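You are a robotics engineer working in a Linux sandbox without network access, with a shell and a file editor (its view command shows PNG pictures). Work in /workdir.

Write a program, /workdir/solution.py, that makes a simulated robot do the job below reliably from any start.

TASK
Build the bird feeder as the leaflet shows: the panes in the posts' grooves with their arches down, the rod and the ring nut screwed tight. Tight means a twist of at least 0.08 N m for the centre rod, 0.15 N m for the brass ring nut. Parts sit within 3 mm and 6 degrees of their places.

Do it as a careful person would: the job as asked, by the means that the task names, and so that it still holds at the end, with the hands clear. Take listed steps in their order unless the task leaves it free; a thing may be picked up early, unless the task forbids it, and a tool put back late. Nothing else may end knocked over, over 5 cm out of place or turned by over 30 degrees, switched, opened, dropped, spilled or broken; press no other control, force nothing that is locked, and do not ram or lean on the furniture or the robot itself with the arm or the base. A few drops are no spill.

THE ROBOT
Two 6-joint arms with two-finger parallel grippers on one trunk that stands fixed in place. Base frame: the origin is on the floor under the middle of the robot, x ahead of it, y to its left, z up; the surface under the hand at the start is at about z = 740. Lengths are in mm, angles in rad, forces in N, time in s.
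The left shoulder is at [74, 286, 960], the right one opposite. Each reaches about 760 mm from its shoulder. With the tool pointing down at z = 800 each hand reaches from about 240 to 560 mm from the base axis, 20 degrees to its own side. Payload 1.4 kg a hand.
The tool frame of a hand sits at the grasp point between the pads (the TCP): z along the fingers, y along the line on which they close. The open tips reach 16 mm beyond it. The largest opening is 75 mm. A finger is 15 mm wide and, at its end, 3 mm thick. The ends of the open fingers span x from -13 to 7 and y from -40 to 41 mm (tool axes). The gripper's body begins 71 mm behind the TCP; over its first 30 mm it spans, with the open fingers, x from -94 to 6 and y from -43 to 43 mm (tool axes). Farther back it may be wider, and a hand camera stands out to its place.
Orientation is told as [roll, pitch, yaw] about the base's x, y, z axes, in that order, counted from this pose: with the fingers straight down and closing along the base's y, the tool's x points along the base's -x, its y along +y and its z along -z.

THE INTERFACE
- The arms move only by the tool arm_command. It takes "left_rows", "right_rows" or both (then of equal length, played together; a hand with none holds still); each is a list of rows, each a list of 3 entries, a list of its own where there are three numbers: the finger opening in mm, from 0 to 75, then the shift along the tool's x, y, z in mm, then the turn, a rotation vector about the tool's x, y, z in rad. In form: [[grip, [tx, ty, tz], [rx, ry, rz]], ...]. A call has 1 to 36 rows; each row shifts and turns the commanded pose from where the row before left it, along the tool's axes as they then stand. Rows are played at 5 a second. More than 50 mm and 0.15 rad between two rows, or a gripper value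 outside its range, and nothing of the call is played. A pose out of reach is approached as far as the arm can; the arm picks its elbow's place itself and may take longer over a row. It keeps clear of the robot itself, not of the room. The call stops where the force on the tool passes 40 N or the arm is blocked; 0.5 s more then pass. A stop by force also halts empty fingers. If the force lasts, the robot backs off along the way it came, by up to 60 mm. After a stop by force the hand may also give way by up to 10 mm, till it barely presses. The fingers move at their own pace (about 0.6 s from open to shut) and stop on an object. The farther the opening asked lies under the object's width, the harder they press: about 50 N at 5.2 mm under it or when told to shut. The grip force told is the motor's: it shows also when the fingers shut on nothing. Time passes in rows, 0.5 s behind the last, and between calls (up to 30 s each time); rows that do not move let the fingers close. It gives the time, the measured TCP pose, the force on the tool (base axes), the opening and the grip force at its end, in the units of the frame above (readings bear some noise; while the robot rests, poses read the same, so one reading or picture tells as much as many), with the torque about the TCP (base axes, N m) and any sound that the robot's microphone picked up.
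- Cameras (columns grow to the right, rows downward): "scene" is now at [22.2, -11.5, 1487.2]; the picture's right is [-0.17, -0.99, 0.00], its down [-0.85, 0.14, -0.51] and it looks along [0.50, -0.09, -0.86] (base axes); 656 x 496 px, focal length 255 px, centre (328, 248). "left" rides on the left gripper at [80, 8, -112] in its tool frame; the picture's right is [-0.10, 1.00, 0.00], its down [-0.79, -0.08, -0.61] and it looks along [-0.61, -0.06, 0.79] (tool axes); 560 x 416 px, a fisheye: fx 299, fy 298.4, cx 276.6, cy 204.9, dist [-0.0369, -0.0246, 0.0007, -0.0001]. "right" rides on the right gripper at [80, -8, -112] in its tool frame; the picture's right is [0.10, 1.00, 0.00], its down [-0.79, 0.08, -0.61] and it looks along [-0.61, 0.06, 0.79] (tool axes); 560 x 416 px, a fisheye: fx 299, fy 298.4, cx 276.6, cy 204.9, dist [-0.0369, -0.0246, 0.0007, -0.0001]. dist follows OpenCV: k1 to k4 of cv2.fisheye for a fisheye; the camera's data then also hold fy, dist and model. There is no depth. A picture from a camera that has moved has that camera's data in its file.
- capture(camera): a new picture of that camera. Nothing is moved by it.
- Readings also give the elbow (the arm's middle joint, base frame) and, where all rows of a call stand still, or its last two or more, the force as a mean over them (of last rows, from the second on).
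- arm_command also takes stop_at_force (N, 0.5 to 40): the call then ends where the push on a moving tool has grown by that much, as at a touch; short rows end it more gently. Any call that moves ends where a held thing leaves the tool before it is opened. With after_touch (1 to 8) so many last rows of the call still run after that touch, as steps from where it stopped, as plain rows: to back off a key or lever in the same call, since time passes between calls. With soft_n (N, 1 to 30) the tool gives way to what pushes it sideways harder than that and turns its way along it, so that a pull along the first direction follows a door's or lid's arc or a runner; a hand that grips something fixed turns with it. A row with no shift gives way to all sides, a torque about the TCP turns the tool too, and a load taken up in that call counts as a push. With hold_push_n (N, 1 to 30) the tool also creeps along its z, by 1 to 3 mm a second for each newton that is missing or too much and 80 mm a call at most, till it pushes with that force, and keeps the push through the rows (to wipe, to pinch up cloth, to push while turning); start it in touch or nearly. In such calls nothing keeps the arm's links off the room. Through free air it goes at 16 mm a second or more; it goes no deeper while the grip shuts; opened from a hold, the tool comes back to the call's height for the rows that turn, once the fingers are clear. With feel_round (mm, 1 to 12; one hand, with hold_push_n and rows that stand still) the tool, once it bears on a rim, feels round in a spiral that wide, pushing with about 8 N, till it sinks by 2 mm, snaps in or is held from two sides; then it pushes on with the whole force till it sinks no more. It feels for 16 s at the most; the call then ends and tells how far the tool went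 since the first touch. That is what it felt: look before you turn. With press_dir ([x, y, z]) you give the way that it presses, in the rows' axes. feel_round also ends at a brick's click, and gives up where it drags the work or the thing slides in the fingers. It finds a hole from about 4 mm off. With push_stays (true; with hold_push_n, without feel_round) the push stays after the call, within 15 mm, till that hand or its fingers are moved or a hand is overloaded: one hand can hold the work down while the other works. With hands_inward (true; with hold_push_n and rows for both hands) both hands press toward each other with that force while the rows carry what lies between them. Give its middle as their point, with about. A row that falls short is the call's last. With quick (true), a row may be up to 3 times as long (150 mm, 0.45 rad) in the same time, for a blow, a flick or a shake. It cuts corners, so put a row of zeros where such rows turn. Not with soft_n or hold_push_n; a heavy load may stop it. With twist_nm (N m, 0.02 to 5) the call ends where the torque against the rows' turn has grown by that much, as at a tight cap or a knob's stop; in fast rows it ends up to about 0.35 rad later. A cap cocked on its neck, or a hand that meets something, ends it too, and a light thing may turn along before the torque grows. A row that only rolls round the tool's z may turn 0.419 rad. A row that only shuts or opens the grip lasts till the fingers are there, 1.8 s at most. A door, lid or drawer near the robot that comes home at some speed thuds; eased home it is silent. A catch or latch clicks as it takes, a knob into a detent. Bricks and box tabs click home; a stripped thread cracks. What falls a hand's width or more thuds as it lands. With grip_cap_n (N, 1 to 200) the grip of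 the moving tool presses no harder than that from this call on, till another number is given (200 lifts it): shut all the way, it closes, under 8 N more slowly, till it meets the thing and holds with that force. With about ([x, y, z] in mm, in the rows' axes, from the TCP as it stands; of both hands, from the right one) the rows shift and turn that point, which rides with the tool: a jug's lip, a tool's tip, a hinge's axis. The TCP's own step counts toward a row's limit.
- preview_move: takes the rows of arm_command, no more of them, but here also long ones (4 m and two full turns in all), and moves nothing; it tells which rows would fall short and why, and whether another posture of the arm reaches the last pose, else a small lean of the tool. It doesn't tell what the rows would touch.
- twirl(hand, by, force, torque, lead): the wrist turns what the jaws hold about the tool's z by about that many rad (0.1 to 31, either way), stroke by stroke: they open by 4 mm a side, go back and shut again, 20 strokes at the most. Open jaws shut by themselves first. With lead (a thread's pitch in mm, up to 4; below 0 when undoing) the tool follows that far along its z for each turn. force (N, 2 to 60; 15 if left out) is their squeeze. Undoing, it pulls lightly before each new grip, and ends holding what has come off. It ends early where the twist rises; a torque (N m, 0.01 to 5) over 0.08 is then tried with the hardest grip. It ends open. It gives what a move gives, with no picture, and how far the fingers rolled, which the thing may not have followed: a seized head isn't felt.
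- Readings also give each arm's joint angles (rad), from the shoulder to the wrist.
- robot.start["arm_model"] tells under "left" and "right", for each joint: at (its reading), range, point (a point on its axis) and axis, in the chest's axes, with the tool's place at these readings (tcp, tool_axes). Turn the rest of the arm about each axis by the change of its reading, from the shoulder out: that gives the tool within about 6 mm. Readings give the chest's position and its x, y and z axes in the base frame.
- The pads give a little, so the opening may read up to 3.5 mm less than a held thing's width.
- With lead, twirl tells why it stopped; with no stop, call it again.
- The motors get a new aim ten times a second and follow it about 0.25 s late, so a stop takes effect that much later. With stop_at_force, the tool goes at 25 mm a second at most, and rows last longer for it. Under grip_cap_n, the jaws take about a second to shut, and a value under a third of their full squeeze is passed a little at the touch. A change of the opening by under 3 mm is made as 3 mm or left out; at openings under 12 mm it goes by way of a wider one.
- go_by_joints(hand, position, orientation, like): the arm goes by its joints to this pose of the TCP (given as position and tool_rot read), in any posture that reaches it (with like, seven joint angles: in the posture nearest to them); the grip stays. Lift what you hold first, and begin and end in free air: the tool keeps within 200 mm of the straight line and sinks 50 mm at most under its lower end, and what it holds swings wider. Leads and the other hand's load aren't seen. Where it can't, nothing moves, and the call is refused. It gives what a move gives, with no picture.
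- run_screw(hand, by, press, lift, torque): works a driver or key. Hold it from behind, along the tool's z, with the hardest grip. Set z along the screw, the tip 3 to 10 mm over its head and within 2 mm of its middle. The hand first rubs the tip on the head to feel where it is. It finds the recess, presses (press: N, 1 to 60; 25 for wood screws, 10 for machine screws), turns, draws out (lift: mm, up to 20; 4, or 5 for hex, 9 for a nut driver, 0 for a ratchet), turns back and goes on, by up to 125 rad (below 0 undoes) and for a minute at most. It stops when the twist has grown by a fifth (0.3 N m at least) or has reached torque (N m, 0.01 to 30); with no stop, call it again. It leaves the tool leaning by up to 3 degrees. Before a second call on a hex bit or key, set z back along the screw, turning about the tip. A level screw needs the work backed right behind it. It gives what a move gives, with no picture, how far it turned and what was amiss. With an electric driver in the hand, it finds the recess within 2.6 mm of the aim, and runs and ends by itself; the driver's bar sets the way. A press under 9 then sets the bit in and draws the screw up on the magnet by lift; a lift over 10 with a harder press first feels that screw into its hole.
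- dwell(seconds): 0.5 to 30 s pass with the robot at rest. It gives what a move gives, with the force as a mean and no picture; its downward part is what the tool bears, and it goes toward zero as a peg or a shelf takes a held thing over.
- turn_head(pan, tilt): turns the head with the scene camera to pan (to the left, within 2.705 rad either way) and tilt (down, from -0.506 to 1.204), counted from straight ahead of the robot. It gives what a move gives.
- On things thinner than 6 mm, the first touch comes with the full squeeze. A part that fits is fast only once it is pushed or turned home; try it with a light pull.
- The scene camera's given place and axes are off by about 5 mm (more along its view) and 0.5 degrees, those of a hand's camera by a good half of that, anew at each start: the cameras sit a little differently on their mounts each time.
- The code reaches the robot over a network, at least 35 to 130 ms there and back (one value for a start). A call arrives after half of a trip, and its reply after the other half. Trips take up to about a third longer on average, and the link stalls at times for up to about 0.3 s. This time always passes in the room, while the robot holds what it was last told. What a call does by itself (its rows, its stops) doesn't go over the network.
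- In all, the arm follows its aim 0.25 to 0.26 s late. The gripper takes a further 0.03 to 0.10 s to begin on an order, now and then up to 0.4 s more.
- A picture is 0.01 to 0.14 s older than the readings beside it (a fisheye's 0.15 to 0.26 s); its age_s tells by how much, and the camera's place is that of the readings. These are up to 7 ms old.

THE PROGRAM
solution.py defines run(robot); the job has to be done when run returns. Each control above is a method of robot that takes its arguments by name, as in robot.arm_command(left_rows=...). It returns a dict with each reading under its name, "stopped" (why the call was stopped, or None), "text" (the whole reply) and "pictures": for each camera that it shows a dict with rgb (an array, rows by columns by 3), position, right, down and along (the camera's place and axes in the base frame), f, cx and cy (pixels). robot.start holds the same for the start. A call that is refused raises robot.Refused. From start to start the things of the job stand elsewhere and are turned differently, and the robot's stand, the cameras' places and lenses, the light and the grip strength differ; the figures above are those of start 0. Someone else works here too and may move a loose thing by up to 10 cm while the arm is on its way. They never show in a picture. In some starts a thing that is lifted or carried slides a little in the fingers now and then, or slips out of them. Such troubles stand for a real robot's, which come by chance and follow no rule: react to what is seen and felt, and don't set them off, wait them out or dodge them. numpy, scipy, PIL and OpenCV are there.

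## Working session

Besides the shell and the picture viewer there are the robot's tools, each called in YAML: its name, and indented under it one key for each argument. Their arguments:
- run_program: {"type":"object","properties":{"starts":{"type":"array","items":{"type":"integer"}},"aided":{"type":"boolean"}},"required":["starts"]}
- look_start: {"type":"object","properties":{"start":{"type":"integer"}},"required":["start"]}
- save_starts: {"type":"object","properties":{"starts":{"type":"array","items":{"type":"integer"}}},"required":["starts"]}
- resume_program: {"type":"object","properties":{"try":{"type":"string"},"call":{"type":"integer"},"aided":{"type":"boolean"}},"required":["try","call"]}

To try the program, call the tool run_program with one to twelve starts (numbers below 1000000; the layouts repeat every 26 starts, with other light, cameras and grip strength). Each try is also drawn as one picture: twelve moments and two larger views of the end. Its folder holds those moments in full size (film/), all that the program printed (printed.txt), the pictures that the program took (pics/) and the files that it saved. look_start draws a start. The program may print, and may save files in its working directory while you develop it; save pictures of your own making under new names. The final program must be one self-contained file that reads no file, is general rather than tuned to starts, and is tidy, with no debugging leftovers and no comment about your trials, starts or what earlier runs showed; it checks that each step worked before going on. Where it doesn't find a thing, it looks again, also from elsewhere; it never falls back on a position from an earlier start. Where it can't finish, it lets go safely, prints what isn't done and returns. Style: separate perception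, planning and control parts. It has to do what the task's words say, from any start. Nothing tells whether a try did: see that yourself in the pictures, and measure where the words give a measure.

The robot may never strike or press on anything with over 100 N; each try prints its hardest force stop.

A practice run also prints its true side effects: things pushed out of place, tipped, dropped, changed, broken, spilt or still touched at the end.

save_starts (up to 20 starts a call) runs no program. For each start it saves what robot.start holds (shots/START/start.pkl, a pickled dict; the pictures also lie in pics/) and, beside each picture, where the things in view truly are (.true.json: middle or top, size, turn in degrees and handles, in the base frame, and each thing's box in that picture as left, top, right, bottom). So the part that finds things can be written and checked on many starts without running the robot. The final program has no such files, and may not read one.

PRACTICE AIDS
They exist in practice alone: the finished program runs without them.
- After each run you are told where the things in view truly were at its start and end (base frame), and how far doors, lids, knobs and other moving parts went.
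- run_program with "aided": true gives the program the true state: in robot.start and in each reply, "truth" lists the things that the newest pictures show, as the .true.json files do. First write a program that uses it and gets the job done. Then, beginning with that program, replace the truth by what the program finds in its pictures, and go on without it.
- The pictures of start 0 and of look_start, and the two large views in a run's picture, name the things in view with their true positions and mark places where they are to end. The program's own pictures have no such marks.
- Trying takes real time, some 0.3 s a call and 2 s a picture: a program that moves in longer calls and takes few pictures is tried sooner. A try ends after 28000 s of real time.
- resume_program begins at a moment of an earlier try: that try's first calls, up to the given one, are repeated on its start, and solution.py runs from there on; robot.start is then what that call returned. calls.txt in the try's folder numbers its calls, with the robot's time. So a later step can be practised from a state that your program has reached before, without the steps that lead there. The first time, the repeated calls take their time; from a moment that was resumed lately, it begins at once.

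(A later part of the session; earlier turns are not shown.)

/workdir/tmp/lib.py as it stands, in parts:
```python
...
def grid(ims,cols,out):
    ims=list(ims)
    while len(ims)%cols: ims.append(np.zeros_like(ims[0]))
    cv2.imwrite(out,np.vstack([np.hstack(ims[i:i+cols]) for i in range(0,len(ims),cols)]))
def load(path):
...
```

```bash
cd /workdir && cat src/i_route.py tmp/gather.py tmp/rec.py tmp/lib.py tmp/sites.py build.py
```

```text
# ======================================================================================================================
# Planning: clearance, routes and places to look from
# ======================================================================================================================

class Trouble(Exception):
    """Something did not go as planned; the step has to be thought out anew."""


class Room:
    """The obstacles as they stand at one moment, over the table."""

    FAR = 25.0

    def __init__(self, nodes):
        self.nodes = nodes
        self.backs = inv_all(np.array([node.world() for node in nodes]))
        self.lows = np.array([node.shape.low for node in nodes])[:, None]
        self.highs = np.array([node.shape.high for node in nodes])[:, None]

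    def gaps(self, shape, poses):
        """How far a shape keeps from the obstacles at each of some poses, up to FAR."""
        middles = poses[:, :3, :3] @ shape.middle + poses[:, :3, 3]
        local = middles @ self.backs[:, :3, :3].transpose(0, 2, 1) + self.backs[:, None, :3, 3]
        near = np.linalg.norm(local - np.clip(local, self.lows, self.highs), axis=-1) < shape.radius + self.FAR
        least, beads = np.full(len(poses), self.FAR), shape.beads
        for m in np.flatnonzero(near.any(1)):
            rows = np.flatnonzero(near[m] & (least > -3))
            t = self.backs[m] @ poses[rows]
            points = beads[:, :3] @ t[:, :3, :3].transpose(0, 2, 1) + t[:, None, :3, 3]
            reach = self.FAR + beads[:, 3].max()
            row, bead = np.nonzero(((points > self.lows[m] - reach) & (points < self.highs[m] + reach)).all(-1))
            if len(row):
                np.minimum.at(least, rows[row], self.nodes[m].shape.distance(points[row, bead]) - beads[bead, 3])
        return least

    def gaps_over_table(self, shape, poses):
        heights = (poses[:, 2, :3] @ shape.corners.T).min(1) + poses[:, 2, 3] - TABLE
        return np.minimum(heights - 1, self.gaps(shape, poses))

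    def clearance(self, arm, postures, gap, load=None):
        """How far an arm keeps from everything in each posture; load is a held shape and its pose in the tool."""
        frames = arm.frames(postures)
        tool = frames[6]
        hand = hand_parts(arm, tool, gap) + ([(load[0], tool @ load[1])] if load else [])
        limbs = [(arm.joints[i].shape, frames[i]) for i in (1, 2, 3)]
        least = np.min([self.gaps_over_table(shape, poses) for shape, poses in hand + limbs], 0)
        upper_arm, back = Room([Node(pose(), None, arm.joints[1].shape)]), inv_all(frames[1])
        return np.min([least] + [upper_arm.gaps(shape, back @ poses) for shape, poses in hand], 0)


def hand_parts(arm, tools, gap):
    """The shapes of a hand and their poses, for an array of tool poses and one opening or one for each."""
    parts = [(arm.tool.shape, tools), (arm.case.shape, tools)]
    for finger, side in zip(arm.fingers, (1, -1)):
        poses = tools.copy()
        poses[:, :3, 3] += side * np.reshape(gap, (-1, 1)) / 2 * tools[:, :3, 1]
        parts.append((finger.shape, poses))
    return parts


def room_for(world, arm, without=()):
    """What an arm has to keep clear of."""
    nodes = world.solids() + world.zones
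    return Room([n for n in nodes if not n.hangs_on(arm.links[0]) and not any(n is other for other in without)])


def load_of(arm):
    return arm.held and (arm.held.shape, arm.held.t)


def travel(a, b):
    """A measure, in mm, of the way between postures."""
    return np.linalg.norm((a - b) * (380, 380, 380, 300, 300, 280), axis=-1)


def moved_by(t, shifts):
    """A pose, or an array of poses, shifted in the room's axes."""
    shifts = np.asarray(shifts, float)
    moved = np.array(np.broadcast_to(t, np.broadcast_shapes(t.shape[:-2], shifts.shape[:-1]) + (4, 4)))
    moved[..., :3, 3] += shifts
    return moved


def folded(arm, heading):
    """A posture with the hand drawn in, high up and pointing down."""
    return vec(-arm.side * heading, 0.0, 1.55, 1.35, PI / 2, 0.0)


def via_postures(arm, ends, rng):
    """Postures that may lead round obstacles between two others."""
    postures = []
    for q in ends:
        t = arm.forward(q)
        inward = unit((arm.foot - t[:3, 3]) * (1, 1, 0))
        ways = [Z, Z + 0.8 * inward, -t[:3, 2], inward + 0.3 * Z]
        poses = moved_by(t, [way * length for way in ways for length in (35, 90, 170)])
        raised, room = arm.inverse(poses, 2)
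        postures += list(raised[room > 0.02]) + [folded(arm, -arm.side * q[0])]
        postures += [q - vec(0, back, 0, 0, 0, 0) for back in (0.2, 0.45)]
    blend = ends[0] + rng.uniform(-0.1, 1.1, (24, 1)) * (ends[1] - ends[0])
    postures += list(blend + rng.normal((0, -0.35, 0, 0, 0, 0), (0.2, 0.2, 0.3, 0.3, 0.25, 0.4), (24, 6)))
    postures = np.array(postures)
    return postures[arm.room(postures) > 0.02]


def plan_route(room, arm, start, goal, gap, load):
    """A dense, clear path of postures from one to another, and the clearance along it."""
    ends = np.array([start, goal])
    at_ends = room.clearance(arm, ends, gap, load)

    def leg(a, b, margin):
        postures = np.linspace(a, b, int(travel(a, b) / 14) + 2)
        clear = room.clearance(arm, postures, gap, load)
        needed = np.minimum(margin, (at_ends - 1.5 + 0.008 * margin * travel(postures[:, None], ends)).min(1))
        return (postures, clear) if (clear >= needed).all() else None

    direct = leg(start, goal, 18)
    if direct:
        return [direct]
    for seed, margin in enumerate((18, 10, 4, 2)):
        vias = via_postures(arm, ends, np.random.default_rng(seed))
        nodes = np.vstack([ends, vias[room.clearance(arm, vias, gap, load) > margin / 2]])
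        costs, legs = travel(nodes[:, None], nodes) + 100, {}
        while len(legs) < 70:
            total, before = dijkstra(costs, indices=1, return_predecessors=True)
            if total[0] > 1e5:
                break
            chain = [0]
            while chain[-1] != 1:
                chain.append(before[chain[-1]])
            for a, b in zip(chain, chain[1:]):
                if (a, b) not in legs:
                    legs[a, b] = leg(nodes[a], nodes[b], margin)
                if legs[a, b] is None:
                    costs[a, b] = costs[b, a] = 1e6
                    break
            else:
                return [legs[pair] for pair in zip(chain, chain[1:])]
    raise Trouble("no clear way for the %s arm" % arm.name)


def paced(arm, postures, top):
    """The postures, a row apart, that run along a dense path from rest to rest, at up to top mm a row."""
    tools = arm.forward(postures, nominal=True)
    turns = np.linalg.norm(np.diff(tools[:, :3, :3], axis=0), axis=(1, 2)) / math.sqrt(2)
    way = np.r_[0, np.cumsum(np.maximum(np.linalg.norm(np.diff(tools[:, :3, 3], axis=0), axis=1), 330 * turns) + 1e-6)]
    s = np.linspace(0, way[-1], 200)
    top = np.interp(s, way, np.broadcast_to(top, way.shape))
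    speed = np.sqrt((top[None] ** 2 + 30 * np.abs(s[:, None] - s)).min(1))
    speed = np.minimum(speed, np.sqrt(30 * np.minimum(s, way[-1] - s) + 25))
    time = np.r_[0, np.cumsum(np.diff(s) * 2 / (speed[1:] + speed[:-1]))]
    at = np.interp(np.linspace(0, time[-1], math.ceil(time[-1]) + 1)[1:], time, s)
    return np.stack([np.interp(at, way, column) for column in postures.T], 1)


def straight(arm, a, b):
    """The dense path of postures that takes the tool straight from pose a to pose b."""
    way = offset(a, b)
    count = int(max(norm(way[:3]) / 8, norm(way[3:]) / 0.04)) + 2
    postures, room = arm.inverse([a @ step(way * share) for share in np.linspace(0, 1, count)])
    if room[1:].min() < -0.01:
        raise Trouble("out of the %s arm's reach" % arm.name)
    return postures


def first_clear(order, check, batch=24, most=400):
    """The first of some candidates, given by their indices, that passes a check made in batches; or None."""
    for begin in range(0, min(len(order), most), batch):
        chosen = order[begin:begin + batch]
        passed = check(chosen)
        if passed.any():
            return chosen[passed.argmax()]
    return None


def plan_look(world, arm, point, distance, rng, wish=None, ignoring=()):
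    """A posture from which the hand's camera sees a point; wish gives the cost of postures and lines of sight."""
    count = 700
    heading = math.atan2(*(point - arm.foot)[1::-1])
    yaws, leans, rolls = rng.uniform((-1.7, -0.35, -0.7), (1.7, 1.0, 0.7), (count, 3)).T
    turns = Rotation.from_euler("ZYX", np.c_[heading + yaws, -leans, rolls]).as_matrix() @ TOOL_DOWN
    sight = turns @ arm.camera.t[:3, :3] @ unit(vec(0, -0.3, 1))
    distances = distance * rng.uniform(1, 1.4, (count, 1))
    eyes = point - sight * distances
    tools = np.tile(pose(), (count, 1, 1))
    tools[:, :3, :3], tools[:, :3, 3] = turns, eyes - turns @ arm.camera.t[:3, 3]
    postures, room = arm.inverse(tools, 2)
    cost = distances[:, 0] / distance + (wish(postures, sight) if wish else travel(postures, arm.q) / 800 + sight[:, 2])
    space = room_for(world, arm)
    blinds = [node for node in space.nodes if node.name != "zone" and not any(node is other for other in ignoring)]

    def check(chosen):
        clear = space.clearance(arm, postures[chosen], 75, load_of(arm)) > 20
        for node in blinds:
            back = inv(node.world())
            near = carry(back, point + (eyes[chosen] - point) * 0.1)
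            if in_front(node.shape, carry(back, point), carry(back, eyes[chosen])):
                clear &= [not node.shape.hides(a, b[None])[0] for a, b in zip(near, carry(back, eyes[chosen]))]
        return clear

    order = np.flatnonzero(room > 0.08)
    best = first_clear(order[np.argsort(cost[order])], check)
    if best is None:
        raise Trouble("no place to look from for the %s arm" % arm.name)
    return postures[best]
def row(shape,ts):
    g=Shape(shape.colour)
    for t in ts:
        for _,c,_ in shape.solids: g.solid(carry(t,c))
    return g.done()
def lying(shape,r):
    t=turn(r); return shift(0,0,-carry(t,shape.corners)[:,2].min())@t
def run(robot):
    robot=Recorder(robot); W=World(robot.start); D=Driver(robot,W); rng=np.random.default_rng(0); E=W.estimate
    W.zones.append(Node(pose(),None,block_shape(600,1000,1),'zone')); W.zones[0].t=shift(800,0,900)
    for a in W.arms:
        v=W.view(a.name,robot.start['pictures'][a.name])
        for f in a.fingers: E.doubt(f,(.1,.15,.1,1e-4,1e-4,1e-4)); print(W.measure(v,f),end=' ')
        D.go(a,folded(a,1.6*a.side))
    W.zones.pop()
    W.read(robot.turn_head(pan=0,tilt=1.05)); robot.tag='scene'; v=D.look('scene')
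    G=Ground(v,(165,-850),(900,950),2.5,W.blinds()); sides=G.table_sides(); lf=G.leaflet(sides)
    y=G.points[...,1]; G.seen&=(y>sides[0]-40)&(y<sides[1]+10)
    if lf:
        G.seen&=~((G.points[...,0]>lf[0])&(y>lf[1]-10))
        z=Shape('paper'); z.box((lf[0]-5,lf[1]-10,740),(lf[0]+200,lf[2]+10,1060)); W.zones.append(Node(pose(),None,z.done(),'zone'))
    for lo,hi in ((sides[0]-30,-1500),(sides[1]+30,1500)):
        z=Shape('paper'); z.box((300,lo,740),(1200,hi,950)); W.zones.append(Node(pose(),None,z.done(),'zone'))
    PT=[shift(46*i-69,0,14) for i in range(4)]; NT=[flat(40*i-60,0,4,PI/2) for i in range(4)]
    I=pose(); P=perch_shape(); N=nut_shape()
    kinds=[('post_rack',row(post_shape(),PT),[(I,PI)],1),('pane_rack',row(pane_shape(),NT),[(I,PI)],1),('base',base_shape(),[(I,PI)],1),('block',perch_block_shape(),[(I,PI)],1),('frame',frame_shape(),[(I,PI/2)],1),('rod_block',rod_block_shape(),[(I,PI/2)],1),
     ('roof',roof_shape(),[(I,PI/2)],1),('cone',cone_shape(),[(I,0)],1),('perch',P,[(lying(P,X*PI/2),2*PI),(shift(0,0,16),PI)],4),('cup',cup_shape(),[(I,0)],2),('washer',washer_shape(),[(I,0)],1),('nut',N,[(lying(N,X*PI/2),2*PI)],1)]
    T={}
    for name,sh,rests,n in kinds:
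        for k in range(n):
            F=G.locate(sh,rests)
            if not F or F[0][0]<.3: print('miss',name); continue
            sc,t=F[0]; print(name,round(sc,2),t[:3,3].round(),round(yaw_of(t),2),end='; ')
            node=Node(t,None,sh,name); T.setdefault(name,[]).append(node); W.things.append(node)
            if name!='block': G.cover(node,6)
            else: sv=G.seen.copy(); G.cover(node); G.seen|=sv&(G.hue<-110)
            for nm,s2,kid,s3,ts in (('post_rack',post_rack_shape,'post',post_shape,PT),('pane_rack',pane_rack_shape,'pane',pane_shape,NT),('rod_block',rod_block_shape,'rod',rod_shape,[shift(0,0,12)])):
                if name==nm:
                    node.shape=s2(); G.cover(node)
                    for u in ts: kidn=Node(u,node,s3(),kid); T.setdefault(kid,[]).append(kidn); W.things.append(kidn)
    base=T['base'][0]; E.doubt(base,(15,15,.05,1e-4,1e-4,.05)); print('base',W.measure(v,base,.4))
    def snap(a,q,tag):
        D.go(a,q); robot.tag=tag; v=D.look(a.name); sh,su,res=W.try_fit([v],base)
        if sh>.45 and su<40: E.learn(*res)
        if tag=='cal': print(a.name,round(sh,2),round(su,1),res[3].round(2))
    targets={'left':[('roof',0,30,170,6),('frame',0,6,140,6),('washer',0,4,110,5),('nut',0,20,110,8),('cup',0,17,120,3),('cup',1,17,120,3)],
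      'right':[('post',0,100,100,5),('post',0,10,130,4),('post',2,60,170,4),('pane',0,50,150,6),('pane',2,20,170,4),('rod',0,170,100,4),('rod_block',0,30,150,4),('block',0,16,160,5),('cone',0,20,120,5),('perch',0,12,120,3),('perch',1,12,120,3),('perch',2,12,120,3),('perch',3,12,120,3)]}
    for a in W.arms:
        def series(tag,p,dist,n,ign):
            seen=[]
            for i in range(n):
                def wish(q,s):
                    c=travel(q,a.q)/3000
                    for u,qq in seen: c=c+2*np.exp(-((s-u)**2).sum(1)/.5)
                    return c
                try:
                    q=plan_look(W,a,p,dist,rng,wish,ign); snap(a,q,tag); seen.append((unit(p-a.camera.world()[:3,3]),q))
                except Trouble as e: print(tag,e); break
        series('cal',base.world()[:3,3]+30*Z,260,3,[base]); series('cal',base.world()[:3,3]+30*Z,150,3,[base])
        for name,k,h,dist,n in targets[a.name]:
            if k<len(T.get(name,[])):
                node=T[name][k]; series(f'{name}{k}',carry(node.world(),(0,0,h)),dist,n,[node,node.parent]+[x for x in W.things if x.name=='pane' and name=='pane'])
        series('cal',base.world()[:3,3]+30*Z,200,2,[base])
        D.go(a,folded(a,1.0*a.side))
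    pickle.dump({k:[n.world() for n in v] for k,v in T.items()},open('things.pkl','wb'))
    print('calls',robot.n,'sim',robot.t,'wait',robot.wait,'cpu',time.process_time())
# ---- development recorder
import pickle,time,os,zlib
np.set_printoptions(precision=2,suppress=True,linewidth=200)
class Recorder:
    def __init__(s,robot):
        s.r=robot; s.start=robot.start; s.Refused=robot.Refused; s.f=open('log.pkl','wb'); s.n=0; s.tag=''; s.t=0; s.wait=0
        s.put(('start',{},robot.start,''))
    def put(s,x):
        r=dict(x[2]); r['pictures']={k:{**p,'rgb':cv2.imencode('.png',p['rgb'])[1]} for k,p in r.get('pictures',{}).items()}
        pickle.dump((x[0],x[1],r,x[3]),s.f); s.f.flush()
    def __getattr__(s,name):
        def call(**kw):
            t=time.time(); r=getattr(s.r,name)(**kw); s.wait+=time.time()-t; s.n+=1; s.t=r.get('time',s.t); s.put((name,kw,r,s.tag)); return r
        return call
import glob,pickle,sys,time
_src=''.join(open(f).read() for f in sorted(glob.glob('/workdir/src/[a-z]_*.py')))
open('/workdir/tmp/_all.py','w').write(_src)
from _all import *
np.set_printoptions(precision=3,suppress=True,linewidth=200)
def campose(P): 
    M=np.stack([P['right'],P['down'],P['along']],1); u,_,vt=np.linalg.svd(M); return pose(P['position'],u@vt)
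def draw(view,traces,scale=2,crop=None,flip=True):
    im=cv2.resize(view.rgb.astype(np.uint8)[:,:,::-1],None,fx=scale,fy=scale,interpolation=cv2.INTER_CUBIC)
    for tr in traces:
        if not len(tr.points): continue
        now=view.project(carry(tr.thing.world(),tr.points)); ok=(np.abs(tr.misfit())<1)&(tr.strength>0)
        for u,o in zip(now,ok): cv2.circle(im,tuple(np.rint(((u+.5)*scale-.5)*16).astype(int)),14,(0,255,0) if o else (0,0,255),-1,cv2.LINE_AA,4)
    if flip: im=im[::-1,::-1]
    if crop: im=im[int(crop[1]*scale):int(crop[3]*scale),int(crop[0]*scale):int(crop[2]*scale)]
    return np.ascontiguousarray(im)
def grid(ims,cols,out):
    ims=list(ims)
    while len(ims)%cols: ims.append(np.zeros_like(ims[0]))
    cv2.imwrite(out,np.vstack([np.hstack(ims[i:i+cols]) for i in range(0,len(ims),cols)]))
def load(path):
    out=[]
    with open(path if path.endswith('pkl') else f'/workdir/runs/{path}/log.pkl','rb') as f:
        while True:
            try: x=pickle.load(f)
            except EOFError: break
            for p in x[2].get('pictures',{}).values(): p['rgb']=cv2.imdecode(p['rgb'],1)
            out.append(x)
    return out
from lib import *
S=pickle.load(open('../shots/0/start.pkl','rb')); W=World(S)
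def scene(px,py):
    return [Node(shift(px+68,py+104,740),None,PERCH_BLOCK.shape),Node(shift(px+69,py,740),None,POST_RACK.shape),Node(shift(px+58,py-98,740),None,PANE_RACK.shape),W.plate]
FALL={CONE:15,PANE:8}
def picks(px,py,kind):
    rack=POST_RACK if kind is POST else PANE_RACK; t0=shift(px+69,py,740) if kind is POST else shift(px+58,py-98,740)
    ts=[t0@u@(turn(Z*PI/2) if kind is POST else pose()) for u in STOCK[rack][1]]; out=[]
    oth=[Node(shift(px+58,py-98,740)@u,None,PANE.shape) for u in STOCK[PANE_RACK][1]] if kind is POST else []
    for i,t in enumerate(ts):
        R=Room(scene(px,py)+oth+[Node(u,None,kind.shape) for u in ts[i+1:]])
        out.append(grasp_costs(W.right,R,kind,t@kind.spins[:,None]@kind.grasps[None],kind.widths+12,(10 if kind is POST else 24)+8,t).min(0))
    return np.array(out)
def evaluate(site,px,py,kinds=(CONE,POST,PANE,PERCH)):
    nodes=scene(px,py)+[Node(site,None,BASE.shape)]; out={}
    for kind,seats in SEATS.items():
        R=Room(nodes); txt=[]; G=[]
        if kind in kinds:
          for s in seats:
            f=FALL.get(kind,0); tt=site@s@shift(0,0,f); rise=kind.entry+10-f
            tools=tt@kind.spins[:,None]@kind.grasps[None]; row=[]
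            for a in W.arms:
                c=grasp_costs(a,R,kind,tools,kind.widths+8,rise,tt).min(0)+kind.costs; k=c.argmin()
                tilt=angle_between(kind.grasps[k][:3,2],-Z)*np.sign(kind.grasps[k][2,0]*-1 or 1)
                row.append(f'{a.name[0]}{np.isfinite(c).sum():3d} {c[k]:.1f}@{tilt:+.1f}' if np.isfinite(c[k]) else f'{a.name[0]}  -          '[:13])
            txt.append(' '.join(row)); G.append(c)
          print(f'{kind.name:7s}',' | '.join(txt))
          if kind in (POST,PANE):
            C=(picks(px,py,kind)[:,None]+np.array(G)[None]).min(2); C=np.minimum(C,9); p=min(itertools.permutations(range(4)),key=lambda p:C[range(4),p].sum()); print('   direct',C[range(4),p].round(1))
        nodes+=[Node(site@s,None,kind.shape) for s in seats]
if __name__=='__main__':
  for px,py in ((416,-166),(466,-366),(466,-166)):
    print(px,py,[np.isfinite(picks(px,py,k)).sum(1) for k in (POST,PANE)])
    for x,y,yaw in ((320,125,PI/2),(315,95,0)) if px==416 else ((320,0,PI/2),(315,0,0)):
      print(x,y,yaw); evaluate(flat(x,y,740,yaw),px,py)
import glob,sys
src=''.join(open(f).read() for f in sorted(glob.glob('/workdir/src/[a-z]_*.py')))
for f in sys.argv[1:]: src+='\n\n'+open(f).read()
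compile(src,'solution.py','exec')
open('/workdir/solution.py','w').write(src)
```

View /workdir/start0/pics/000_scene.png

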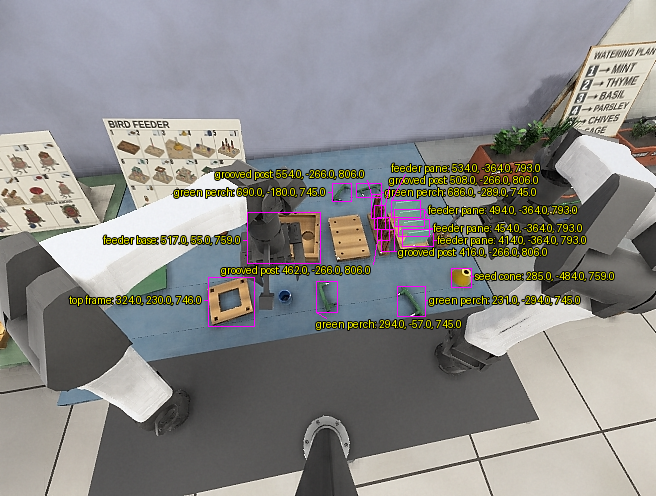

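```bash
cd /workdir/tmp && cat t6.py; ls ../runs; python3 - <<'E'
from lib import *
ims=[]
for s in (0,1,8):
    L=load(f'008_start{s}')
    for x in L:
        if x[3]=='scene' and x[0]=='capture':
            ims.append(cv2.resize(x[2]['pictures']['scene']['rgb'][100:400,60:600,::-1],None,fx=2,fy=2,interpolation=cv2.INTER_CUBIC)); break
grid(ims,1,'o.png')
E
```

```text
from lib import *
import sys
L=load(sys.argv[1]); tags=sys.argv[2].split(',')
ims=[]
for n,kw,r,tag in L:
    if n=='capture' and tag in tags:
        im=np.ascontiguousarray(r['pictures'][kw['camera']]['rgb'][::-1,::-1,::-1]); cv2.putText(im,tag,(5,15),0,.5,(255,255,255)); ims.append(im[130:,80:480])
grid(ims,4,'a.png')
002_start1
003_start1
004_start1
005_start13
005_start17
005_start9
006_start1
007_start1
007_start18
008_start0
008_start1
008_start8
```

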